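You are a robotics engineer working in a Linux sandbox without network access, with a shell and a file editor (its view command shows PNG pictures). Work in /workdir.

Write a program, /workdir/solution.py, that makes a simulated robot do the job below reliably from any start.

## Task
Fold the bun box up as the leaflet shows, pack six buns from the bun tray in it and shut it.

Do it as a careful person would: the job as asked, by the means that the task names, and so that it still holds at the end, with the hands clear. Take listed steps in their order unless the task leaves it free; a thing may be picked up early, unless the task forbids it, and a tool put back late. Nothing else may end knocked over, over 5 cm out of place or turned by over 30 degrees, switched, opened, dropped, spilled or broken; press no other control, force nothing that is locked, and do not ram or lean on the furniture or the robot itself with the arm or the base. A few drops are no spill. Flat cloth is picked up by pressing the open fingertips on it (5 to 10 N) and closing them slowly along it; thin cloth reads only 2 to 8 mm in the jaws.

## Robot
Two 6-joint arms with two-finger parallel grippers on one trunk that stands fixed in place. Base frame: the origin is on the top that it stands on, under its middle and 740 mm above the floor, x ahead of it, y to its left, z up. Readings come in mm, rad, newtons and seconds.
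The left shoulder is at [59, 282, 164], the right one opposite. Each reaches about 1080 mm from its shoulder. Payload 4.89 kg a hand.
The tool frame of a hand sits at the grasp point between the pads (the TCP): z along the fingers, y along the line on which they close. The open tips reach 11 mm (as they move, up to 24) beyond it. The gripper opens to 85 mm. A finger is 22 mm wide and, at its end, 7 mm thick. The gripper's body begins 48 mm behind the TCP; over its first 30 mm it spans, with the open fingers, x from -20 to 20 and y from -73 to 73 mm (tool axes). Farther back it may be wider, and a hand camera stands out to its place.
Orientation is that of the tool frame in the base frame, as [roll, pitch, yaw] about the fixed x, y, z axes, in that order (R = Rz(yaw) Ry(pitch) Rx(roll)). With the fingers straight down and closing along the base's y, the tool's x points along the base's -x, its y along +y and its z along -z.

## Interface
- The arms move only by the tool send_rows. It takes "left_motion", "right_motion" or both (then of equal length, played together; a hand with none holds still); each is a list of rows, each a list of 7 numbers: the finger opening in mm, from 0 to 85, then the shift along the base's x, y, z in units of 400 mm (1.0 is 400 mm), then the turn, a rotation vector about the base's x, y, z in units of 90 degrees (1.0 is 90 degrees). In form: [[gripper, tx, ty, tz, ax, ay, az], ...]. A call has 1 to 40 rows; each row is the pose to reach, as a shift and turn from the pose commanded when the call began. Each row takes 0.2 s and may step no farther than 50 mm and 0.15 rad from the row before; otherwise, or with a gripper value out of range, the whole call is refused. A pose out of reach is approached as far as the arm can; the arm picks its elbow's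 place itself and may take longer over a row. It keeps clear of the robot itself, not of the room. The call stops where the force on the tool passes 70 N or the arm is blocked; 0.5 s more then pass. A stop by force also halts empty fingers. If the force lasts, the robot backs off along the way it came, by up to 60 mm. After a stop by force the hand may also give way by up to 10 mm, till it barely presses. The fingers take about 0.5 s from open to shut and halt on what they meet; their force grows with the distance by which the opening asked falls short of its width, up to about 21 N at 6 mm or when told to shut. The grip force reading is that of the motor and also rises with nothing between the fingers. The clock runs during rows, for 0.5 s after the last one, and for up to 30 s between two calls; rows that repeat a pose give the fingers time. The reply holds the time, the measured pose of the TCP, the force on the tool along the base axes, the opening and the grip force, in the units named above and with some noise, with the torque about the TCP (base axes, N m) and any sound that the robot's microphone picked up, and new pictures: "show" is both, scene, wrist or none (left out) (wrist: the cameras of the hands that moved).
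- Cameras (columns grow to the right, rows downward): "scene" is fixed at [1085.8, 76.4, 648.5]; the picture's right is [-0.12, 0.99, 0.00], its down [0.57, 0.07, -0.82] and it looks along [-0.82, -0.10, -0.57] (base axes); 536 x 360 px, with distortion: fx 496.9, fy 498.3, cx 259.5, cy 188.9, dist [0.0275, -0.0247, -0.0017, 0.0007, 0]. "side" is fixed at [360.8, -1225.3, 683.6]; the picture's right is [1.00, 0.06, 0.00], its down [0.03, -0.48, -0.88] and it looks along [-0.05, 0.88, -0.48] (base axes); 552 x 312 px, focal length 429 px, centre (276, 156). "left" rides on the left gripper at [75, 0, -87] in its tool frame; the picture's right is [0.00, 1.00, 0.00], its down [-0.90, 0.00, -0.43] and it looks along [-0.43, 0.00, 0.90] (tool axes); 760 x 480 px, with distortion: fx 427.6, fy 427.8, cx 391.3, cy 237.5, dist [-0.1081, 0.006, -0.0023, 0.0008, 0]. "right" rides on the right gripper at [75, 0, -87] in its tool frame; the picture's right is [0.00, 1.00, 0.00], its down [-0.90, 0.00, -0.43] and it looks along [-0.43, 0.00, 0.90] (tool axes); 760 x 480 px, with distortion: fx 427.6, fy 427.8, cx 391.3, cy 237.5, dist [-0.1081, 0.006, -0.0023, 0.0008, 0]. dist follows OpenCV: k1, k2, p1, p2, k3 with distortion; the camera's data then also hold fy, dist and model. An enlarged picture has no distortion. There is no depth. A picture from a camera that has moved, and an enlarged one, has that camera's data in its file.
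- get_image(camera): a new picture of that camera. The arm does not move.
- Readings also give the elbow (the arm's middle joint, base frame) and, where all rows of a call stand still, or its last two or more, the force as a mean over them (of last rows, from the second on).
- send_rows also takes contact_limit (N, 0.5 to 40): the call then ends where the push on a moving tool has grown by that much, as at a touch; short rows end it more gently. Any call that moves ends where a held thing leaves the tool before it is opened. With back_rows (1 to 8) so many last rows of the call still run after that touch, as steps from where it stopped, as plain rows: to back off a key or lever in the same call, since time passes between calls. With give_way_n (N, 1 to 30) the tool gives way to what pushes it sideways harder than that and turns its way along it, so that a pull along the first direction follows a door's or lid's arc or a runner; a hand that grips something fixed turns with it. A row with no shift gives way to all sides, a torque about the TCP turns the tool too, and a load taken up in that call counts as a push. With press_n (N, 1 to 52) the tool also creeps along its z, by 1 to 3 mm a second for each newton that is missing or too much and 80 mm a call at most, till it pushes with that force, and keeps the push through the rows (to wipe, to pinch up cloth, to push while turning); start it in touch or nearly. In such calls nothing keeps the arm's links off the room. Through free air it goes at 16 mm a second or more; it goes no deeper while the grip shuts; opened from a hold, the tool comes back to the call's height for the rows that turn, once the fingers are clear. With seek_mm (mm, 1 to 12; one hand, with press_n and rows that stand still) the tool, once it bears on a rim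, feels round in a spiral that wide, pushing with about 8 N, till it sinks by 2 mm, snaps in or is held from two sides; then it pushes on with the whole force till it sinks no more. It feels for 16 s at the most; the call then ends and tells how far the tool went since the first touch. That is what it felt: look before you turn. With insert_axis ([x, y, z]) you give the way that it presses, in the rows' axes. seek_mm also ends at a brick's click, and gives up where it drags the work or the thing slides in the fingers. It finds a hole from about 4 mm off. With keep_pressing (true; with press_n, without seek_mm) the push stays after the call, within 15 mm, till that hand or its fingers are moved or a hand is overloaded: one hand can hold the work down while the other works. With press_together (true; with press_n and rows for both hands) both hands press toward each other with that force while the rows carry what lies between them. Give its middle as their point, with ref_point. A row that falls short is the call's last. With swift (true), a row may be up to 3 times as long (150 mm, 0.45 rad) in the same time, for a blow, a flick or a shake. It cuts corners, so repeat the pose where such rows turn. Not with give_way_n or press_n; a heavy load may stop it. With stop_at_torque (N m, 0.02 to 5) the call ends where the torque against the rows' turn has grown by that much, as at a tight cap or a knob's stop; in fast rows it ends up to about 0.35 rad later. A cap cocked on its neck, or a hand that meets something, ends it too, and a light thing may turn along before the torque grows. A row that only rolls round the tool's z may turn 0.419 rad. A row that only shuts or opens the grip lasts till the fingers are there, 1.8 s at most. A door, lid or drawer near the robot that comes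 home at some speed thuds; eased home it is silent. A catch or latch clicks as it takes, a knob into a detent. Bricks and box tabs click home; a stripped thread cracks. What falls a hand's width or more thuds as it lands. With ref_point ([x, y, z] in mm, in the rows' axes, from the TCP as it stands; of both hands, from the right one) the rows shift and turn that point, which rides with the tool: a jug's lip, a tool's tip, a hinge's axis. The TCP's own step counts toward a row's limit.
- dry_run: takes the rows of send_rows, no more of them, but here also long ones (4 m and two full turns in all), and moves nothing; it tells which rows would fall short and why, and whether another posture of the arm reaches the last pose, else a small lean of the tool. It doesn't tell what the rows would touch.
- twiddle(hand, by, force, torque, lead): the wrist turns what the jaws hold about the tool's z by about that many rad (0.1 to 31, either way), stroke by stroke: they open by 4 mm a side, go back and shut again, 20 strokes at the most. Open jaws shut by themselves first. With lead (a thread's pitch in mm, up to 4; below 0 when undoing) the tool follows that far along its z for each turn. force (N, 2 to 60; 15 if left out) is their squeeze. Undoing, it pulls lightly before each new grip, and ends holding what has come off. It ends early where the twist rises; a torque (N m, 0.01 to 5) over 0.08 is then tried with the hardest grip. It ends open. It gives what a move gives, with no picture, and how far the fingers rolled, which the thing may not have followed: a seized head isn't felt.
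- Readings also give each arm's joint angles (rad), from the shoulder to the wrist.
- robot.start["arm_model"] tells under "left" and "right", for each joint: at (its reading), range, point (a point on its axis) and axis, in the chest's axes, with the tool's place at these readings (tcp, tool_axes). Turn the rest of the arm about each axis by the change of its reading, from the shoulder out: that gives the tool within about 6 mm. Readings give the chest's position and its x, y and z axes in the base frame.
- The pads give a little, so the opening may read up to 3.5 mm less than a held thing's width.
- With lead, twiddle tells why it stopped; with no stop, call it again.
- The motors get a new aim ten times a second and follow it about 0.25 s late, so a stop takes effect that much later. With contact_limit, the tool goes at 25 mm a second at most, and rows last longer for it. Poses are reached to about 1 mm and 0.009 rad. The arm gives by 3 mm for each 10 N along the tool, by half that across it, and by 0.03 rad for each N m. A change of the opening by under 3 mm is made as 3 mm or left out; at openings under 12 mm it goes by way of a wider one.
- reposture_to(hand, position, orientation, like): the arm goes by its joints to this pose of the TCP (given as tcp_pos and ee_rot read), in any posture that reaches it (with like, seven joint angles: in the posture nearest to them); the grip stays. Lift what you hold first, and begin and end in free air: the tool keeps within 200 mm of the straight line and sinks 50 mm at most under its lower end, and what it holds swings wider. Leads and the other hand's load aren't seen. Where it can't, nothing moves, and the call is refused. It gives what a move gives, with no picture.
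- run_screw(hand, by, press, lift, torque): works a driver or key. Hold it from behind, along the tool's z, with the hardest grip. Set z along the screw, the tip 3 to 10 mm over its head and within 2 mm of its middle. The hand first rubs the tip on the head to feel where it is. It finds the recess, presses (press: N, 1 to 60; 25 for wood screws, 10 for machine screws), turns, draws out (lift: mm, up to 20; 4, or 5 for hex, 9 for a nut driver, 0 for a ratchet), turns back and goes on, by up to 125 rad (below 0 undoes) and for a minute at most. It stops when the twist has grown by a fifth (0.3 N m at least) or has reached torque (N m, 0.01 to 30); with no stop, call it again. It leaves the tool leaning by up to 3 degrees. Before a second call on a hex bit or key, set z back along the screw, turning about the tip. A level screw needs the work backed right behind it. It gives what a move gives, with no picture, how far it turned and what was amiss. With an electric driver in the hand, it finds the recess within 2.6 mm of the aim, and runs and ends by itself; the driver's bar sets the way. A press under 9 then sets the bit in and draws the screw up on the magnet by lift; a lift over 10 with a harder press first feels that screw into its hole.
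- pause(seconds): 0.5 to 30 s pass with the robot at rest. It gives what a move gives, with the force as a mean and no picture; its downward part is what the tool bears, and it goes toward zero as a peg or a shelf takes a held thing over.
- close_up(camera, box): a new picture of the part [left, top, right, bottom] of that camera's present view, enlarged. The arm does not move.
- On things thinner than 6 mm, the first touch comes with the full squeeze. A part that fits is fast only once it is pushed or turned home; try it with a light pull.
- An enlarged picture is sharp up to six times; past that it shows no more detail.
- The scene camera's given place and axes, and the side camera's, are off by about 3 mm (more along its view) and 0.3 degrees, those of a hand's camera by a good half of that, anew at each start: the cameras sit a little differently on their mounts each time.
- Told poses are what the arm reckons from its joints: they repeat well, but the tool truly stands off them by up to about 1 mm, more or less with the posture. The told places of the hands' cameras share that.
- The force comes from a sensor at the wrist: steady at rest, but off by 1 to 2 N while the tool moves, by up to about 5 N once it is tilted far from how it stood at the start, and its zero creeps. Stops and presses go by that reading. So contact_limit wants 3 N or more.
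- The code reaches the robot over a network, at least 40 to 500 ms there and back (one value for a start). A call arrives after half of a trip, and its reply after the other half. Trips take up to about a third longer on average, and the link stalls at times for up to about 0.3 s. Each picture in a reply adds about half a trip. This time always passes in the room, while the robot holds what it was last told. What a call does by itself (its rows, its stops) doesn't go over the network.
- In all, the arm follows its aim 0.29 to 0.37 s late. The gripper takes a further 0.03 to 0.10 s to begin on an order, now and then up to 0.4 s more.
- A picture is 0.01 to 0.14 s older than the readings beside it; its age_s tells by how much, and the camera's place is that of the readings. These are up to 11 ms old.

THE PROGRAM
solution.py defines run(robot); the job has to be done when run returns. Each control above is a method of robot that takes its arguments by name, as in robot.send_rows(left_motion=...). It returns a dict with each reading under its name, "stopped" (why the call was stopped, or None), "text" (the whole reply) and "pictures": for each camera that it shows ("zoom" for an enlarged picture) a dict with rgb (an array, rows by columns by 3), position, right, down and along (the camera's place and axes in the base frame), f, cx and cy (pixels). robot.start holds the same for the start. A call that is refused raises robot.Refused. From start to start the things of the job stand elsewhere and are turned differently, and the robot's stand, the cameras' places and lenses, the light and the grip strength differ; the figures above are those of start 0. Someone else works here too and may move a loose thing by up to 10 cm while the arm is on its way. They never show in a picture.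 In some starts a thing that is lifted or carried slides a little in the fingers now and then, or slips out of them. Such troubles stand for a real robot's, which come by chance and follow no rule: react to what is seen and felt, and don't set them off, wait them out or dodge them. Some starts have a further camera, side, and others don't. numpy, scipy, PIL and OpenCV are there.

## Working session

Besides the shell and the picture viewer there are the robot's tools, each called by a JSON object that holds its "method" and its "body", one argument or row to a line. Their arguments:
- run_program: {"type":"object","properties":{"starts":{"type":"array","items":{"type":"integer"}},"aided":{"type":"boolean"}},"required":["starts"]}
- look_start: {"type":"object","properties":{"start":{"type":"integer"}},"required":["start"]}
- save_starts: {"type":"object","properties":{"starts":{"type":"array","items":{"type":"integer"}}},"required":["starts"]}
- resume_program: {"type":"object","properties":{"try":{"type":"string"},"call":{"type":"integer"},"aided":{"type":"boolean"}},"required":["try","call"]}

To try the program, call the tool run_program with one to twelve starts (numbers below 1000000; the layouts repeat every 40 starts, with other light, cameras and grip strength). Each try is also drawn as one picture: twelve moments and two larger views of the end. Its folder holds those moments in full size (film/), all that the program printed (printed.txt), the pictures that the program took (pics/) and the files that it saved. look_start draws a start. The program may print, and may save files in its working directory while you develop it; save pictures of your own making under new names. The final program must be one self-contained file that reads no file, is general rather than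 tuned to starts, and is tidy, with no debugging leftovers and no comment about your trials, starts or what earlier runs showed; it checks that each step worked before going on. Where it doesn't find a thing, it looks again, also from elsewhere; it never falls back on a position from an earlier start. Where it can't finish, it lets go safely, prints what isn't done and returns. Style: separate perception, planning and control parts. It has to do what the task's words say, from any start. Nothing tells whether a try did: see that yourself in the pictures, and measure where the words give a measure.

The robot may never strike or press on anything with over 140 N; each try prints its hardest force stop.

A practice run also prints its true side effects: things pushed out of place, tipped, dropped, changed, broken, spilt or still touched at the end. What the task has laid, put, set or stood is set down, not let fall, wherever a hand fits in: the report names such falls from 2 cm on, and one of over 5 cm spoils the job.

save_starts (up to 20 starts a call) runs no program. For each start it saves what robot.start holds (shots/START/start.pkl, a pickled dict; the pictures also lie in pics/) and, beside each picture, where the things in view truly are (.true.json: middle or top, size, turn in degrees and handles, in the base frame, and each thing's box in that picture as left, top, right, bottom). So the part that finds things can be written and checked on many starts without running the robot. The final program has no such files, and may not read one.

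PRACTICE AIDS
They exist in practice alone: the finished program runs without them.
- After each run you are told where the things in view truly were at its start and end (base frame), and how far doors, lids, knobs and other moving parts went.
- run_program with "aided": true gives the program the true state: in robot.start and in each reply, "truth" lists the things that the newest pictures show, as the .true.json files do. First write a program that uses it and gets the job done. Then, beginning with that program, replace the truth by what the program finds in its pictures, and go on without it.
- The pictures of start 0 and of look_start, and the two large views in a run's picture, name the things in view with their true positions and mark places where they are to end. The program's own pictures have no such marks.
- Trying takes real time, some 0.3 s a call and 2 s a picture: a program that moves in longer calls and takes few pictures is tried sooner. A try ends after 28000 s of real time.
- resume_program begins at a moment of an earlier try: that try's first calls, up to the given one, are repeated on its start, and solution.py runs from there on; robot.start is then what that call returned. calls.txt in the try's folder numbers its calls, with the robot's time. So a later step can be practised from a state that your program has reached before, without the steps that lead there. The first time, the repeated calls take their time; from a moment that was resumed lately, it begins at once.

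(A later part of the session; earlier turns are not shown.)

```bash
cd /workdir; ls; ls dev tmp; ls runs | tail -20; cat mk last
```

```text
__pycache__
dev
last
mk
pics
runs
shots
solution.py
start0
tmp
dev:
e1.py
e10.py
e11.py
e12.py
e13.py
e14.py
e15.py
e16.py
e17.py
e18.py
e19.py
e2.py
e20.py
e21.py
e3.py
e4.py
e5.py
e6.py
e7.py
e8.py
e9.py
kin.py
lib.py
ops.py
ops2.py

tmp:
chk.py
fitcol.py
geo.py
lay.py
lay0.png
lay1.png
m.png
m2.png
mont.py
vis.py
018_start6
019_start6
020_start6
021_start6
022_start6
023_start6
024_start6
025_start6
026_start6
027_start6
028_start6
029_start6
030_start6
031_start6
032_start6
033_start6
034_start6
035_start6
036_start6
037_start6
#!/bin/bash
cd /workdir; cat "$@" > solution.py; python3 -m py_compile solution.py
#!/bin/bash
cd /workdir; ls -d runs/* | sort -t/ -k2 -n | tail -${1:-1} | head -1
```

```bash
cd /workdir; cat dev/lib.py dev/kin.py
```

```text
import time,builtins
_t0=time.time()
_log=open('log.txt','w')
def print(*a): builtins.print(*a,file=_log,flush=True)
import numpy as np
import cv2
from scipy.spatial.transform import Rotation as Rot

def unit(v):
    v=np.asarray(v,float); return v/np.linalg.norm(v)
def rotv(axis,deg):
    return Rot.from_rotvec(unit(axis)*np.radians(deg)).as_matrix()
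def tool(z,y):
    z=unit(z); y=np.asarray(y,float); y=unit(y-z*(y@z)); return np.column_stack([np.cross(y,z),y,z])
DOWN=np.array([0,0,-1.]); UP=-DOWN

class Bot:
    def __init__(s,robot):
        s.r=robot; s.last=robot.start; s.grip={}; s.cmd={}
        for h in('left','right'):
            s.grip[h]=min(85,max(0,s.last[h+'_finger_gap'])); s.cmd[h]=s.pose(h)
    def pose(s,h):
        return np.array(s.last[h+'_tcp_pos'],float),Rot.from_euler('xyz',s.last[h+'_ee_rot']).as_matrix()
    def force(s,h): return np.array(s.last[h+'_force'])
    def sync(s,h): s.cmd[h]=s.pose(h)
    def interp(s,h,way,step,turn):
        p0,R0=s.cmd[h]; g0=s.grip[h]; out=[]
        for w in way:
            p,R,g=(list(w)+[None,None])[:3]
            p=p0 if p is None else np.asarray(p,float); R=R0 if R is None else R; g=g0 if g is None else g
            rv=Rot.from_matrix(R@R0.T).as_rotvec()
            n=max(1,int(np.ceil(max(np.linalg.norm(p-p0)/step,np.linalg.norm(rv)/turn)-1e-6)))
            for i in range(1,n+1):
                out.append((p0+(p-p0)*i/n,Rot.from_rotvec(rv*i/n).as_matrix()@R0,g))
            p0,R0,g0=p,R,g
        return out
    def rows(s,h,pts):
        p0,R0=s.cmd[h]
        return [[float(g)]+list(map(float,(p-p0)/400))+list(map(float,Rot.from_matrix(R@R0.T).as_rotvec()/(np.pi/2))) for p,R,g in pts]
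    def go(s,left=None,right=None,step=45,turn=0.14,tag='',free=0,**kw):
        paths={h:s.interp(h,w,step,turn) for h,w in(('left',left),('right',right)) if w}
        n=max(len(v) for v in paths.values())
        for v in paths.values(): v+= [v[-1]]*(n-len(v))
        i=0
        while i<n:
            m=min(40,n-i)
            for h,v in paths.items():
                for j in range(1,m):
                    if Rot.from_matrix(v[i+j][1]@s.cmd[h][1].T).magnitude()>2.6: m=j;break
            k=dict(kw)
            if i+m<n: k.pop('show',None)
            s.last=r=s.r.send_rows(**{h+'_motion':s.rows(h,v[i:i+m]) for h,v in paths.items()},**k)
            for h,v in paths.items():
                s.cmd[h]=v[i+m-1][:2]; s.grip[h]=v[i+m-1][2]
                if r['stopped'] or 'out of reach' in r['text'] or 'press_n' in kw or 'give_way_n' in kw: s.sync(h)
                elif free:
                    p,R=s.pose(h); s.cmd[h]=(s.cmd[h][0]+free*(p-s.cmd[h][0]),s.cmd[h][1] if free<1 else R)
            i+=m
            if r['stopped']: break
        for h in paths: s.say(h,tag,paths[h][-1])
        return r
    def mv(s,h,*way,**kw): return s.go(**{h:list(way)},**kw)
    def say(s,h,tag='',goal=None):
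        r=s.last;p,R=s.pose(h)
        e='' if goal is None else f"err {np.round(p-goal[0],1)} {np.degrees(Rot.from_matrix(R@goal[1].T).magnitude()):.1f}deg"
        extra=[l for l in r['text'].split('\n') if not l.startswith(('left_','right_','chest','clock','left joints','right joints','stops so far'))]
        print(f"[{r['clock']:.0f}|{time.time()-_t0:.0f}] {tag} {h[0]} p{np.round(p,1)} {e} F{r[h+'_force']} O{r[('left' if h=='right' else 'right')+'_force']} gap {r[h+'_finger_gap']}/{r[h+'_finger_force']}",(r['stopped'] or '')[:90],' | '.join(l for l in extra if l!=r['stopped'])[:300])
def truth(r,name):
    for t in r.get('truth',[]):
        if t['name']==name: return t
def angles(r,tag=''):
    T=r.get('truth',[])
    b=truth(r,'bun box')
    print('   T',tag,b and (b['centre'],b['yaw'],b['tilt']),{t['name'][8:]:t['now'] for t in T if 'now' in t and t['name'].startswith('bun box') and abs(t['now'])>0.15})
class Frame:
    def __init__(s,c,yaw):
        a=np.radians(yaw); s.o=np.array([c[0],c[1],0.]); s.yaw=yaw
        s.R=np.array([[np.cos(a),-np.sin(a),0],[np.sin(a),np.cos(a),0],[0,0,1]]); s.x,s.y=s.R[:,0],s.R[:,1]
    def P(s,x,y,z): return s.o+s.R@np.array([x,y,z],float)
    def V(s,x,y,z): return s.R@np.array([x,y,z],float)
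    def loc(s,p): return s.R.T@(np.asarray(p)-s.o)
def look(b,cam='scene'):
    r=b.r.get_image(camera=cam); angles(r,cam); return r
BASE={'left':np.array([60.,420,164]),'right':np.array([60.,-420,164])}
def ik(h,p,R):
    m=np.array([1,1 if h=='left' else -1,1.])
    z=R[:,2]*m; x=R[:,0]*m
    W=(p-BASE[h])*m-242*z
    rho=max(np.hypot(W[0],W[1]),134); psi=np.arctan2(W[1],W[0])+np.arcsin(133.3/rho)
    e=np.array([np.cos(psi),np.sin(psi),0]); n=np.array([-e[1],e[0],0])
    a5=unit(np.cross(z,n)); w=W-100*a5
    a,b=w@e,w[2]; d=np.hypot(a,b)
    el=np.arccos(np.clip((d*d-425**2-392.2**2)/(2*425*392.2),-1,1))
    j2=np.arctan2(a,b)-np.arctan2(392.2*np.sin(el),425+392.2*np.cos(el))
    j6=np.arctan2(np.cross(a5,-x)@-z,a5@-x)
    return np.array([-psi,j2,el,j2+el+np.arctan2(a5[2],a5@e),np.arccos(np.clip(-z@n,-1,1)),j6])
def j6(h,p,R): return np.degrees(ik(h,p,R)[5])
FLIP=np.diag([-1.,-1,1])
def ok6(h,way,lim=168):
    q=np.array([j6(h,w[0],w[1]) for w in way]); return np.abs(q).max()<lim and (len(q)<2 or np.abs(np.diff(q)).max()<150)
def swing(h,p0,R0,p1,R1,g):
    """waypoints from one pose to another that keep joint 6 off its end"""
    d=j6(h,p1,R1)-j6(h,p0,R0)
    if abs(d)<100: return [(p1,R1,g)]
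    out=[];rv=Rot.from_matrix(R1@R0.T)
    zr=Rot.align_vectors([R1[:,2]],[R0[:,2]])[0].as_rotvec()
    for t in(.25,.5,.75):
        p=p0+(p1-p0)*t; R=Rot.from_rotvec(zr*t).as_matrix()@R0
        e=j6(h,p0,R0)+d*t-j6(h,p,R)
        out.append((p,R@rotv([0,0,1],e*(-1 if h=='left' else 1)),g))
    return out+[(p1,R1,g)]
```

```bash
cd /workdir; cat dev/ops.py dev/ops2.py
```

```text
sd,cd=lambda a:np.sin(np.radians(a)),lambda a:np.cos(np.radians(a))
TIP=24.
def frame(b,cam='scene'):
    r=look(b,cam); t=truth(r,'bun box'); return Frame(t['centre'],t['yaw'])
def nearest(b,h,R):
    R2=R@rotv([0,0,1],180); c=tool(DOWN,[0,1,0])
    return R if np.trace(R@c.T)>=np.trace(R2@c.T) else R2
def tip(p,R,g=0): return (p-R[:,2]*TIP,R,g)
def travel(b,h,p,R,g=0,z=125):
    q=b.cmd[h][0]
    t=tip(p,R,g)[0]
    q1=np.r_[q[:2],max(q[2],z)]
    b.mv(h,(q1,),*swing(h,q1,b.cmd[h][1],np.r_[t[:2],max(t[2],z)],R,g),(t+UP*8,),(t,),free=1,tag='travel')
def hold(b,h,p,R,n=25):
    travel(b,h,p+UP*6,R)
    b.mv(h,*[(None,)]*4,press_n=n,keep_pressing=True,tag='hold')
def lift(b,h,z=125,d=(0,0,0)):
    q=b.cmd[h][0]
    b.mv(h,(q+UP*8,),(np.r_[q[:2],max(z,q[2])],),(np.r_[q[:2],max(z,q[2])]+d,),free=1,tag='lift')
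def find_edge(b,h,edge,out,R,half):
    """returns the leading lower corner of the finger at touch with the edge"""
    o=R[:,2]*TIP-out*half
    travel(b,h,edge+out*(half+7)+UP*4,R)
    b.mv(h,(edge+out*7-UP*2.5-o,),contact_limit=3,step=3,tag='table')
    p=b.pose(h)[0]
    b.mv(h,(p-out*16,),contact_limit=4,step=2,tag='edge')
    c=b.pose(h)[0]+o; c[2]=p[2]+o[2]
    print('   edge found',(c-edge)@out,c[2])
    return c,o
def side(b,F,sg,h,peak=146,narrow=True,dwell=10):
    out=F.x*sg
    R=nearest(b,h,tool(DOWN,F.y if narrow else F.x)); half=11 if narrow else 7
    c,o=find_edge(b,h,F.P(sg*150,0,0),out,R,half)
    H=c-out*50.5+UP*1.3
    pre=2.5
    def pt(a,r): return H+r*(out*cd(a)+UP*sd(a))+1.3*(out*sd(a)-UP*cd(a))-o
    way=[(pt(0,50.5-pre),),(None,)]+[(pt(a,50.5-pre-min(a,90)/90*1.0),) for a in np.r_[4,8,np.linspace(14,peak,23)]]
    b.mv(h,*way,(None,),step=6,tag='arc',show='scene');angles(b.last)
    if dwell: b.r.pause(seconds=dwell)
    b.mv(h,(pt(peak,47)+UP*30,),step=6);lift(b,h)
def ear(b,F,sx,sy,h,peak=155,dwell=10,stops=(),a0=-35):
    H=F.P(sx*99,sy*71,0); u=F.y*sy; v=-F.x*sx
    def pt(a,r=38,z=9):
        d=u*cd(a)+v*sd(a); n=u*sd(a)-v*cd(a)
        z_=unit(DOWN-n*0.1); am=np.clip(a,-20,90); x=(u*sd(am)-v*cd(am))*sgn; R=tool(z_,np.cross(z_,x))
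        return tip(H+d*r+n*(1.5+11*abs(n@R[:,0])+7*abs(n@R[:,1]))+UP*z,R)
    for sgn in(-1,1):
        if ok6(h,[pt(a) for a in range(a0,160,20)]): break
    p,R,_=pt(a0)
    travel(b,h,p+R[:,2]*TIP,R)
    for a1 in list(stops)+[peak]:
        b.mv(h,*[pt(a) for a in np.linspace(a0,a1,int((a1-a0)/7.5)+2)[1:]],(None,),(None,),step=9,tag=f'ear {a1}',show='scene');angles(b.last); a0=a1
    if dwell: b.r.pause(seconds=dwell)
    b.mv(h,*[pt(a) for a in np.linspace(peak,70,7)],(pt(70)[0]+UP*60,),step=15,show='scene');angles(b.last,f'rel {peak} {dwell}')

def reach(g): return 24+57.15*(np.sqrt(1-(g/114.3-.0924)**2)-.9957)
def front(b,F,h):
    pass
def front(b,F,h):
    out=-F.y
    for R in(tool(DOWN,F.y),tool(DOWN,-F.y)):
        if ok6(h,[(F.P(0,y,50),R) for y in(-200,-100,0)]) and R[:,0]@F.x*(1 if h=='left' else -1)>0: break
    c,o=find_edge(b,h,F.P(0,-182,0),out,R,7)
    y0=F.loc(c)[1]+182; print('y0',y0)
    def at(y,z,g=0,off=7):   # lower corner of the box-side finger
        return (F.P(0,y0+y-off-g/2,z+reach(g)),R,g)
    pre=2.5
    def A(a,r): return (-74-r*cd(a)-1.3*sd(a),1.3+r*sd(a)-1.3*cd(a))
    b.mv(h,at(*A(0,108-pre)),(None,),*[at(*A(a,108-pre-a/90*2)) for a in np.r_[2,4,np.linspace(7,45,10)]],(None,),step=9,tag='A45',show='scene');angles(b.last)
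    b.mv(h,*[at(*A(a,108-pre-a/90*2)) for a in np.linspace(50,90,9)],(None,),step=12,tag='A90',show='scene');angles(b.last)
    def B(a,r): return (-74+r*sd(a)-1.5*cd(a),52.5+r*cd(a)+1.5*sd(a))
    b.mv(h,*[at(*B(a,52-a/90*4)) for a in np.linspace(8,45,6)],(None,),step=12,tag='B45',show='scene');angles(b.last)
    b.mv(h,*[at(*B(a,52-a/90*4)) for a in np.linspace(52,80,5)],(None,),step=12,tag='B80',show='scene');angles(b.last)
    y,z=B(80,48.4)
    b.mv(h,*[at(y,z,g) for g in(12,22,32,42,46,46)],tag='open',show='scene');angles(b.last)
    for z,g in((50,46),(42,42),(34,36),(28,28),(24,20),(22,14),(20,0)):
        gg=max(g,10)
        b.mv(h,(F.P(0,y0-76+gg/2,z+reach(gg)),R,g),(None,),step=4,tag=f'down {z} {g}',show='scene');angles(b.last)
        if b.force(h)[2]>30: break
    b.mv(h,(None,None,35),(None,),show='scene');angles(b.last)
    lift(b,h); look(b)

def holder(b,F,h,x,y,away,n=25):
    z=unit(DOWN-unit(away)*0.15); p=F.P(x,y,0)
    Rs=[tool(z,F.y),tool(z,-F.y)]; Rs.sort(key=lambda R:-R[:,0]@away)
    hold(b,h,p,[R for R in Rs if abs(j6(h,p,R))<165][0],n)
def pick6(h,p,Rs,pref):
    Rs=sorted(Rs,key=lambda R:-R[:,0]@pref)
    return [R for R in Rs if abs(j6(h,p,R))<160][0]
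def fold(b,h,H0,out,rad,peak,cam,dwell=10,narrow=True):
    along=np.cross(UP,out); y=along if narrow else out
    R=pick6(h,H0,[tool(DOWN,y),tool(DOWN,-y)],cam); half=11 if narrow else 7
    c,o=find_edge(b,h,H0+out*rad,out,R,half)
    H=c-out*rad+UP*1.3
    pre=2.5
    def pt(a,r): return H+r*(out*cd(a)+UP*sd(a))+1.3*(out*sd(a)-UP*cd(a))-o
    way=[(pt(0,rad-pre),),(None,)]+[(pt(a,rad-pre-min(a,90)/90*1.0),) for a in np.r_[4,8,np.linspace(14,peak,23)]]
    b.mv(h,*way,(None,),step=6,tag='arc',show='scene');angles(b.last)
    if dwell: b.r.pause(seconds=dwell)
    b.mv(h,*[(pt(a,rad-3),) for a in np.linspace(peak,100,6)],(pt(100,rad+10),),step=12);lift(b,h)
def drag(b,F,h,at,F2,n=12,g=60):
    R=pick6(h,F.P(*at,0),[tool(DOWN,F.x),tool(DOWN,-F.x)],F.y)
    travel(b,h,F.P(*at,7-24+reach(g)),R,g)
    b.mv(h,*[(None,)]*4,press_n=n,tag='press')
    p,R=b.cmd[h]; T=F2.R@F.R.T
    b.mv(h,(F2.o+T@(p-F.o),T@R),step=12,turn=.07,press_n=n,tag='drag')
    lift(b,h)
def carry(b,F,h,F2,at=(0,-70.5),axis='y'):
    a=F.y if axis=='y' else F.x
    R=pick6(h,F.P(*at,0),[tool(DOWN,a),tool(DOWN,-a)],-F.x)
    travel(b,h,F.P(*at,28),R,36)
    b.mv(h,(None,None,0),(None,),tag='grip')
    p,R=b.cmd[h]; T=F2.R@F.R.T
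    b.mv(h,(F2.o+T@(p-F.o),T@R),step=15,turn=.07,tag='carry')
    b.mv(h,(None,None,36));lift(b,h)
def back(b,F,h,x):
    R=pick6(h,F.P(x,263,0),[tool(DOWN,F.y),tool(DOWN,-F.y)],F.x*np.sign(x))
    R=pick6(h,F.P(x,263,0),[tool(DOWN,F.x),tool(DOWN,-F.x)],F.y) if 0 else R
    c,o=find_edge(b,h,F.P(x,264.5,0),F.y,R,7)
    H=F.P(x,74,1.3); rad=(c-H)@F.y; print('rad',rad)
    def pt(a,r): return H+r*(F.y*cd(a)+UP*sd(a))+1.3*(F.y*sd(a)-UP*cd(a))-o
    b.mv(h,(pt(0,rad-1.5),),(None,),*[(pt(a,rad-1.5-a/60),) for a in np.r_[1,2,np.linspace(4,45,12)]],(None,),step=15,tag='b45',show='scene');angles(b.last)
    b.mv(h,*[(pt(a,rad-1.5-a/60),) for a in np.linspace(49,100,13)],(None,),step=15,tag='b100',show='scene');angles(b.last)
    b.r.pause(seconds=10)
    b.mv(h,*[(pt(a,rad-3),) for a in np.linspace(96,45,12)],(pt(45,rad+15),),step=20,tag='rel',show='scene');angles(b.last)
def both(b,tag=''):
    T={}
    for cam in('scene','side'):
        r=b.r.get_image(camera=cam)
        for t in r.get('truth',[]): T[t['name']]=t
    x=T.get('bun box')
    print('   T',tag,x and (x['centre'],x['yaw'],x['tilt']),{k[8:]:t['now'] for k,t in T.items() if 'now' in t and ('lid' in k or 'back' in k)})
def lidpose(F,x,be,ph,r,lean,R0,gap=0):
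    th=be+ph; R=rotv(F.x,-lean)@R0
    n=F.V(0,sd(th),-cd(th))
    P=F.P(x,74+50.5*cd(be)+r*cd(th),1.5+50.5*sd(be)+r*sd(th))
    return tip(P+n*(1.5+gap+11*abs(n@R[:,0])+7*abs(n@R[:,1])),R)
def holder2(b,F,h,x,y,away,tilt,n=25):
    away=unit(away); z=unit(DOWN-away*np.tan(tilt)); p=F.P(x,y,0)
    R=tool(z,np.cross(z,away))
    hold(b,h,p,R,n)
def raise_back(b,F,h,x=-10):
    R=pick6(h,F.P(x,263,0),[tool(DOWN,F.x),tool(DOWN,-F.x)],F.y)
    o=R[:,2]*TIP-F.y*11
    travel(b,h,F.P(x,300+11,4),R)
    b.mv(h,(F.P(x,272,1.5)-o,),(F.P(x,271,.4)-o,),step=6,tag='bend')
    b.mv(h,(F.P(x,255,.4)-o,),contact_limit=4,step=2,tag='edge')
    c=b.pose(h)[0]+o
    H=F.P(x,74,1.3); rad=(c-H)@F.y; print('rad',rad)
    def pt(a,r):
        t=np.interp(a,[0,10,45],[0,0,20]); Rt=rotv(F.x,-t)@R
        o=Rt[:,2]*TIP-(rotv(F.x,-t)@F.y)*11
        return (H+r*(F.y*cd(a)+UP*sd(a))+1.3*(F.y*sd(a)-UP*cd(a))-o,Rt)
    b.mv(h,pt(0,rad-2),(None,),*[pt(a,rad-2-a/30) for a in np.r_[1,2,np.linspace(4,106,27)]],(None,),step=15,tag='b106');both(b)
    b.r.pause(seconds=10)
    b.mv(h,*[pt(a,rad-5) for a in np.linspace(102,50,14)],pt(50,rad+15),step=20,tag='rel');both(b)
    lift(b,h,z=260)
def pack(b,F,h,pairs):
    for p,(x,y) in pairs:
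        p=np.r_[p,0.]
        d=F.V(1,1,0) if x*y<=0 else F.V(1,-1,0)
        R=pick6(h,p,[tool(DOWN,d),tool(DOWN,-d)],np.array([-1.,0,0]))
        q=np.r_[p[:2],12+reach(52)]
        via=F.P(130,-40,130)
        b.mv(h,(via,),*swing(h,via,b.cmd[h][1],q+UP*100,R,70),(q,),(None,None,46),(None,),(None,),tag='above')
        t=F.P(x,y,12+reach(52)+.5)
        b.mv(h,(q+UP*90,),(via,),(np.r_[t[:2],q[2]+80],),(t+UP*10,),step=30,tag='over');b.mv(h,(t,),step=5,tag='set')
        b.mv(h,(None,None,57),(None,),(t+UP*100,),tag='open')
```

```bash
cd /workdir; cat dev/e19.py dev/e20.py dev/e21.py; cat runs/037_start6/log.txt | cut -c1-260 | tail -40; tail -5 runs/037_start6/calls.txt | cut -c1-200
```

```text
def both(b,tag=''):
    T={}
    for cam in('scene','side'):
        r=b.r.get_image(camera=cam)
        for t in r.get('truth',[]): T[t['name']]=t
    x=T.get('bun box')
    print('   T',tag,x and (x['centre'],x['yaw'],x['tilt']),{k[8:]:t['now'] for k,t in T.items() if 'now' in t and ('lid' in k or 'back' in k)})
def lidpose(F,x,be,ph,r,lean,R0,gap=0):
    th=be+ph; R=rotv(F.x,-lean)@R0
    n=F.V(0,sd(th),-cd(th))
    P=F.P(x,74+50.5*cd(be)+r*cd(th),1.5+50.5*sd(be)+r*sd(th))
    return tip(P+n*(1.5+gap+11*abs(n@R[:,0])+7*abs(n@R[:,1])),R)
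def run(robot):
    b=Bot(robot); h='right'
    F=frame(b)
    R=pick6(h,F.P(0,0,0),[tool(DOWN,F.y),tool(DOWN,-F.y)],-F.x)
    def A(be,th,r,g,back=0):
        y=74+50.5*cd(be)+r*cd(th)+1.5*sd(th)+back; z=1.5+50.5*sd(be)+r*sd(th)-1.5*cd(th)
        return (F.P(0,y-g/2,z+reach(g)),R,g)
    p=A(39,51,122,85,28)[0]
    b.mv(h,(b.cmd[h][0]+UP*110,),(np.r_[p[:2],240],R,85),(p,),tag='behind',show='scene');both(b)
    K=[(39,51,122,85),(74,93,125,85),(90,112,125,85),(90,140,115,85),(90,154,75,85),(90,155,75,70),(78,159,75,70),(78,163,75,70),(79,167,75,70),(84,168,75,85),(90,174,75,85),(90,178,75,85)]
    for k0,k1 in zip(K,K[1:]):
        n=max(2,int(k1[1]-k0[1])//3+1)
        b.mv(h,*[A(*k[:3],k1[3]) for k in np.linspace(k0,k1,n+1)[1:]],(None,),step=10,tag=str(k1))
        if k1[1]>145: both(b)
        if b.force(h)[2]>20: break
    b.mv(h,*[(None,)]*5,press_n=12,tag='press');both(b)
    b.mv(h,(b.cmd[h][0]+UP*12,),step=3);both(b)
    lift(b,h,z=230);both(b); b.r.pause(seconds=10);both(b);look(b,h)
def both(b,tag=''):
    T={}
    for cam in('scene','side'):
        r=b.r.get_image(camera=cam)
        for t in r.get('truth',[]): T[t['name']]=t
    x=T.get('bun box')
    print('   T',tag,x and (x['centre'],x['yaw'],x['tilt']),{k[8:]:t['now'] for k,t in T.items() if 'now' in t and ('lid' in k or 'back' in k)})
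def lidpose(F,x,be,ph,r,lean,R0,gap=0):
    th=be+ph; R=rotv(F.x,-lean)@R0
    n=F.V(0,sd(th),-cd(th))
    P=F.P(x,74+50.5*cd(be)+r*cd(th),1.5+50.5*sd(be)+r*sd(th))
    return tip(P+n*(1.5+gap+11*abs(n@R[:,0])+7*abs(n@R[:,1])),R)
def run(robot):
    b=Bot(robot); h='right'
    F=frame(b); R=b.cmd[h][1]; R=tool(DOWN,F.y*np.sign(R[:,1]@F.y)); g=70
    def B(y,z): return (F.P(0,y+g/2,z+reach(g)),R,g)
    b.mv(h,B(-55,80),B(-55,76),(None,),step=3,tag='in');both(b)
    for k in range(4):
        p=b.cmd[h][0]
        b.mv(h,(p-F.y*3.5,),step=1,press_n=7,tag='sink');both(b)
    b.mv(h,*[(None,)]*5,press_n=15,tag='press');both(b)
    b.mv(h,(b.cmd[h][0]+UP*15,),step=3);both(b)
    lift(b,h,z=230);both(b); b.r.pause(seconds=10);both(b);look(b,h)
def run(robot):
    b=Bot(robot)
    F=frame(b)
    lift(b,'right',d=F.V(-100,-100,0)); lift(b,'left')
    carry(b,F,'left',Frame([420,-80],86)); F=frame(b)
    holder2(b,F,'left',8,158,F.V(.3,-1,0),.35)
    F=frame(b)
    fold(b,'right',F.P(-12,263,0),F.y,42,106,F.y,dwell=0,narrow=True); F=frame(b)
    lift(b,'left')
    R=pick6('left',F.P(0,-70,0),[tool(DOWN,F.y),tool(DOWN,-F.y)],F.x)
    travel(b,'left',F.P(10,-70.5,28),R,36)
    b.mv('left',(None,None,0),(None,),tag='grip')
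    F=frame(b)
    raise_back(b,F,'right')
    b.mv('left',(b.cmd['left'][0]+[-50,-10,0],),step=15)
    b.mv('left',(None,None,40));lift(b,'left',z=150)
    b.mv('right',(np.array([420,-350,260.]),))
    F=frame(b)
    pack(b,F,'left',[((176,140),(-60,36)),((261,168),(0,36)),((347,195),(60,36)),((320,281),(0,-20))])
    b.mv('left',(F.P(200,-120,150),None,0));both(b)
   T  ([420.0, -79.0, 2.0], 86.0, 0) {'lid flap': 102.5, 'right lid wing': 92.4, 'right back ear': 86.4, 'left back ear': 84.7, 'left lid wing': 92.9, 'right side': 90.2}
[471|883]  r p[152.8 -72.7  77. ] err [ 0.3 -0.  -0.1] 0.2deg F[0.1, -0.1, -0.9] O[1.1, 4.6, 26.2] gap 0.0/27.6  
[472|886] lift r p[152.8 -72.9 125.1] err [ 0.3 -0.2  0.1] 0.2deg F[-0.4, 0.1, -1.1] O[0.9, 4.5, 26.4] gap 0.0/27.6  
   T scene ([420.0, -79.0, 2.0], 86.0, 0) {'right lid wing': 92.4, 'right back ear': 86.4, 'lid flap': 53.4, 'left back ear': 84.7, 'left lid wing': 92.9, 'right side': 90.2}
[474|890] lift l p[266.5 -58.2 116.2] err [-3.2  0.2 -8.8] 0.3deg F[-1.1, 1.2, 1.2] O[-0.4, 0.1, -0.8] gap 0.0/24.0  
[477|893] travel l p[492.  -74.4  51.9] err [ 1.  -0.5 -0.1] 0.3deg F[-0.1, 0.2, 1.1] O[-0.6, 0.4, -1.0] gap 35.9/0.0  
[478|895] grip l p[491.9 -74.4  52. ] err [-0.1  0.   0.1] 0.0deg F[-0.2, 0.7, 1.9] O[-0.5, 0.4, -0.9] gap 9.7/33.7  
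   T scene ([421.0, -79.0, 2.0], 86.0, 0) {'wall top': 85.0, 'inner wall': 95.5, 'front wall': 89.8, 'right front ear': 89.6, 'left front ear': 89.6, 'lid flap': 53.3, 'right side': 90.2, 'left side': 90.6}
[480|900] travel r p[109.8 -67.2  27.9] err [-0.3  0.1 -0.1] 0.2deg F[-0.1, 0.1, -0.3] O[-0.5, 0.3, 1.2] gap 0.0/27.3  
[482|905] bend r p[138.4 -69.   29. ] err [-0.6  0.3  4.6] 0.4deg F[-5.0, -2.1, 12.3] O[2.6, 0.1, 0.9] gap 0.0/24.1  
[484|908] edge r p[141.2 -69.1  29.7] err [-13.8   1.3   5.3] 0.5deg F[-1.5, 0.1, 0.6] O[1.0, 0.3, 1.0] gap 0.0/23.8 stopped in row 4 (right hand): the force on the tool changed by as much as was asked; the  
rad 194.80901035276565
[491|924] b106 r p[379.9 -86.3 204.4] err [ 1.1 -0.2  2. ] 0.2deg F[0.2, 1.1, 2.8] O[0.7, 0.6, 0.9] gap 0.0/23.9  
   T  ([422.0, -78.0, 2.0], 86.0, 0) {'lid flap': 55.9, 'lid': 22.6, 'left lid wing': 92.9}
[505|958] rel r p[192.7 -72.6 179.8] err [ 0.2  0.4 -0.2] 0.2deg F[0.5, 0.4, -0.9] O[0.2, 0.5, 1.2] gap 0.0/27.2  
   T  ([421.0, -78.0, 2.0], 86.0, 0) {'lid flap': 53.7, 'lid': 9.5}
[507|962] lift r p[192.5 -73.  260.2] err [0.  0.  0.2] 0.3deg F[0.4, 0.9, -1.5] O[0.4, 0.5, 1.0] gap 0.0/27.6  
[508|964]  l p[443.  -84.2  52.3] err [1.  0.2 0.4] 0.1deg F[0.3, 0.3, 0.6] O[0.4, 0.9, -1.6] gap 9.7/34.1  
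[510|965]  l p[443.  -84.3  52.3] err [1.  0.1 0.4] 0.1deg F[0.2, 0.4, 0.9] O[0.3, 0.8, -1.5] gap 40.5/0.0  
[511|967] lift l p[443.1 -84.5 150.7] err [ 1.1 -0.1  0.7] 0.1deg F[0.1, 0.5, 0.5] O[0.3, 0.9, -1.5] gap 40.5/0.0  
[514|969]  r p[ 420.  -350.6  259.5] err [ 0.  -0.6 -0.5] 0.2deg F[0.5, 1.0, -0.5] O[0.1, 0.4, 0.5] gap 0.0/27.0  
   T scene ([372.0, -88.0, 2.0], 86.0, 0) {'wall top': 84.6, 'inner wall': 94.6, 'front wall': 89.5, 'right front ear': 89.6, 'left front ear': 89.6, 'right side': 90.2, 'left side': 90.1, 'right back ear': 86.8}
[521|979] above l p[175.4 139.9  32.6] err [-0.6 -0.1  0.2] 0.2deg F[0.2, 0.3, 2.2] O[0.3, 1.3, -0.5] gap 46.0/2.0  
[526|987] over l p[ 331.3 -145.2   42.7] err [-0.6  0.1 -0.2] 0.1deg F[0.0, 0.2, 0.5] O[0.5, 1.2, -0.4] gap 46.0/1.9  
[527|989] set l p[ 331.4 -145.    32.3] err [-0.5  0.3 -0.6] 0.1deg F[0.0, 0.2, 0.6] O[0.4, 1.4, -0.3] gap 46.0/2.0  
[529|991] open l p[ 331.3 -145.1  133. ] err [-0.6  0.2  0.1] 0.1deg F[0.2, 0.4, 0.2] O[0.3, 1.4, -0.3] gap 57.6/0.0  
[533|996] above l p[260.1 169.   32.7] err [-0.9  1.   0.3] 0.2deg F[-0.2, 0.6, 2.4] O[0.0, 1.2, -0.8] gap 46.7/2.1  
[538|1003] over l p[335.8 -85.3  42.7] err [-0.3  0.2 -0.2] 0.2deg F[-0.3, 0.4, 1.1] O[0.1, 1.2, -0.5] gap 46.7/1.9  
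[539|1004] set l p[336.  -85.   32.3] err [-0.1  0.5 -0.6] 0.2deg F[-0.5, -0.2, 1.0] O[0.2, 1.3, -0.4] gap 46.7/2.2  
[541|1007] open l p[335.7 -85.2 133. ] err [-0.4  0.3  0.1] 0.2deg F[-0.5, 0.4, 0.4] O[0.3, 1.3, -0.6] gap 57.2/0.1  
[547|1018] above l p[346.7 195.3  32.5] err [-0.3  0.3  0.1] 0.1deg F[0.1, 0.0, 1.3] O[0.1, 1.2, -0.5] gap 46.4/2.1  
[551|1026] over l p[339.9 -25.3  42.5] err [-0.4  0.3 -0.4] 0.1deg F[-0.1, -0.1, 0.9] O[0.3, 1.3, -0.6] gap 46.4/1.0  
[552|1029] set l p[339.8 -25.6  32.6] err [-0.5  0.  -0.3] 0.1deg F[0.1, 0.5, 0.7] O[0.3, 1.3, -0.3] gap 46.4/2.1  
[554|1032] open l p[339.3 -25.2 132.6] err [-1.   0.4 -0.3] 0.1deg F[-0.3, 0.5, 0.7] O[0.2, 1.3, -0.2] gap 57.2/0.0  
[560|1041] above l p[319.1 281.5  31.8] err [-0.9  0.5 -0.6] 0.3deg F[-0.8, 0.4, 3.1] O[0.4, 1.3, -0.4] gap 47.1/7.2 stopped in row 21 (left hand): the held thing left the tool; the commanded pose is now the 
[565|1050] over l p[391.9 -89.8  43.2] err [-0.1 -0.4  0.3] 0.1deg F[0.2, 0.0, 0.7] O[0.3, 1.3, -0.4] gap 46.7/1.9  
[566|1052] set l p[391.9 -89.8  33.5] err [-0.1 -0.4  0.6] 0.1deg F[0.1, 0.2, 1.3] O[0.4, 1.3, -0.4] gap 46.7/1.9  
[568|1054] open l p[392.1 -89.6 133. ] err [ 0.1 -0.2  0.1] 0.2deg F[-0.1, 0.2, 0.6] O[0.3, 1.2, -0.5] gap 57.6/0.0  
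[569|1055]  l p[505.6 103.  150.5] err [-0.1 -0.1  0.5] 0.3deg F[-0.3, 0.0, 1.0] O[0.4, 1.2, -0.5] gap 0.0/27.2  
   T  ([372.0, -88.0, 2.0], 86.0, 0) {'right back ear': 86.8, 'right lid wing': 92.4}
203 565.8 s send_rows
204 567.7 s send_rows
205 569.4 s send_rows
206 569.7 s get_image
207 569.8 s get_image
```

```bash
cd /workdir; cat runs/036_start6/log.txt | cut -c1-260 | tail -60; ls start0/pics; ls runs/036_start6 runs/036_start6/pics | head -50; cat runs/036_start6/*.txt | tail -5 | cut -c1-300
```

```text
   T scene ([379.0, -87.0, 2.0], 86.0, 0) {'lid flap': 102.7, 'lid': 64.9, 'wall top': 84.1, 'front wall': 89.5, 'right lid wing': 92.3, 'left lid wing': 92.9, 'back wall': 87.8, 'right side': 90.1}
[641|44] in r p[399.5 -88.1  92.4] err [0.5 0.3 0.5] 0.3deg F[1.3, -1.1, 3.0] O[0.1, -0.1, 0.9] gap 70.9/1.5  
   T  ([379.0, -87.0, 2.0], 86.0, 0) {'lid flap': 103.5, 'lid': 74.3, 'right lid wing': 92.2, 'left lid wing': 92.6, 'back wall': 85.5}
[643|50] sink r p[403.  -88.5  88.8] err [ 0.6  0.1 -3.1] 0.3deg F[0.2, 0.6, 1.8] O[0.1, 0.2, 1.0] gap 70.9/1.8  
   T  ([379.0, -87.0, 2.0], 86.0, 0) {'lid': 76.5, 'lid flap': 99.3, 'right lid wing': 92.1, 'left lid wing': 92.6, 'back wall': 86.9}
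[645|55] sink r p[405.5 -88.7  84.9] err [-1.   0.  -3.9] 0.0deg F[-0.2, 1.0, 2.1] O[0.1, 0.3, 1.2] gap 70.9/1.4  
   T  ([379.0, -87.0, 2.0], 86.0, 0) {'lid': 78.3, 'lid flap': 97.7, 'right lid wing': 92.1, 'left lid wing': 92.6, 'back wall': 88.5}
[646|62] sink r p[409.3 -89.1  80.9] err [ 0.3 -0.2 -4. ] 0.2deg F[-1.1, -0.1, 0.9] O[0.0, 0.0, 1.0] gap 70.5/1.1  
   T  ([379.0, -87.0, 2.0], 86.0, 0) {'lid': 80.3, 'lid flap': 96.9, 'right lid wing': 92.1, 'left lid wing': 92.6, 'back wall': 90.5}
[648|67] sink r p[412.9 -89.4  75.8] err [ 0.1 -0.1 -5.1] 0.0deg F[-0.6, -0.5, 1.1] O[0.0, 0.0, 1.1] gap 70.5/1.0  
   T  ([380.0, -87.0, 2.0], 86.0, 0) {'lid': 85.0, 'lid flap': 94.3, 'right lid wing': 92.1, 'left lid wing': 92.6, 'back wall': 90.5}
[650|72] press r p[414.7 -89.2  68.9] err [ 1.8  0.2 -6.9] 0.9deg F[1.9, -1.0, 11.3] O[0.0, 0.2, 1.0] gap 72.0/4.6  
   T  ([380.0, -87.0, 2.0], 86.0, 0) {'lid': 91.1, 'lid flap': 89.2, 'right lid wing': 92.1, 'left lid wing': 92.6, 'back wall': 90.3}
[652|79]  r p[412.7 -89.4  77.7] err [-2.  -0.2 -6.2] 0.8deg F[-0.6, 0.1, -0.6] O[0.0, 0.2, 1.1] gap 70.5/0.1 stopped in row 5 (right hand): the held thing left the tool; the commanded pose is now the 
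   T  ([380.0, -87.0, 2.0], 86.0, 0) {'lid flap': 91.1, 'lid': 87.1, 'right lid wing': 92.1, 'left lid wing': 92.6, 'back wall': 87.1}
[654|84] lift r p[412.6 -89.2 230.6] err [-0.1  0.2  0.6] 0.2deg F[-0.1, 0.1, -1.2] O[-0.2, 0.0, 0.9] gap 69.9/0.0  
   T  ([381.0, -88.0, 2.0], 86.0, 0) {'lid flap': 88.8, 'lid': 51.4, 'right lid wing': 92.1, 'left lid wing': 92.6}
   T  ([381.0, -88.0, 2.0], 86.0, 0) {'lid flap': 88.8, 'lid': 51.4, 'right lid wing': 92.1, 'left lid wing': 92.6}
   T right ([381.0, -88.0, 2.0], 86.0, 0) {'lid flap': 88.8, 'lid': 51.4, 'wall top': 84.2, 'right lid wing': 92.1, 'left lid wing': 92.6, 'right side': 90.1, 'inner wall': 95.0, 'front wall': 89.5}
000_left.json
000_left.png
000_right.json
000_right.png
000_scene.json
000_scene.png
000_side.json
000_side.png
runs/036_start6:
calls.txt
film
film.png
log.txt
pics
printed.txt
solution.py

runs/036_start6/pics:
325_scene.json
325_scene.png
327_scene.json
327_scene.png
328_side.json
328_side.png
330_scene.json
330_scene.png
331_side.json
331_side.png
333_scene.json
333_scene.png
334_side.json
334_side.png
336_scene.json
336_scene.png
337_side.json
337_side.png
339_scene.json
339_scene.png
340_side.json
340_side.png
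342_scene.json
342_scene.png
343_side.json
343_side.png
345_scene.json
345_scene.png
346_side.json
346_side.png
348_scene.json
348_scene.png
349_side.json
349_side.png
351_scene.json
351_scene.png
352_side.json
352_side.png
353_right.json
353_right.png
   T  ([380.0, -87.0, 2.0], 86.0, 0) {'lid flap': 91.1, 'lid': 87.1, 'right lid wing': 92.1, 'left lid wing': 92.6, 'back wall': 87.1}
[654|84] lift r p[412.6 -89.2 230.6] err [-0.1  0.2  0.6] 0.2deg F[-0.1, 0.1, -1.2] O[-0.2, 0.0, 0.9] gap 69.9/0.0  
   T  ([381.0, -88.0, 2.0], 86.0, 0) {'lid flap': 88.8, 'lid': 51.4, 'right lid wing': 92.1, 'left lid wing': 92.6}
   T  ([381.0, -88.0, 2.0], 86.0, 0) {'lid flap': 88.8, 'lid': 51.4, 'right lid wing': 92.1, 'left lid wing': 92.6}
   T right ([381.0, -88.0, 2.0], 86.0, 0) {'lid flap': 88.8, 'lid': 51.4, 'wall top': 84.2, 'right lid wing': 92.1, 'left lid wing': 92.6, 'right side': 90.1, 'inner wall': 95.0, 'front wall': 89.5}
```

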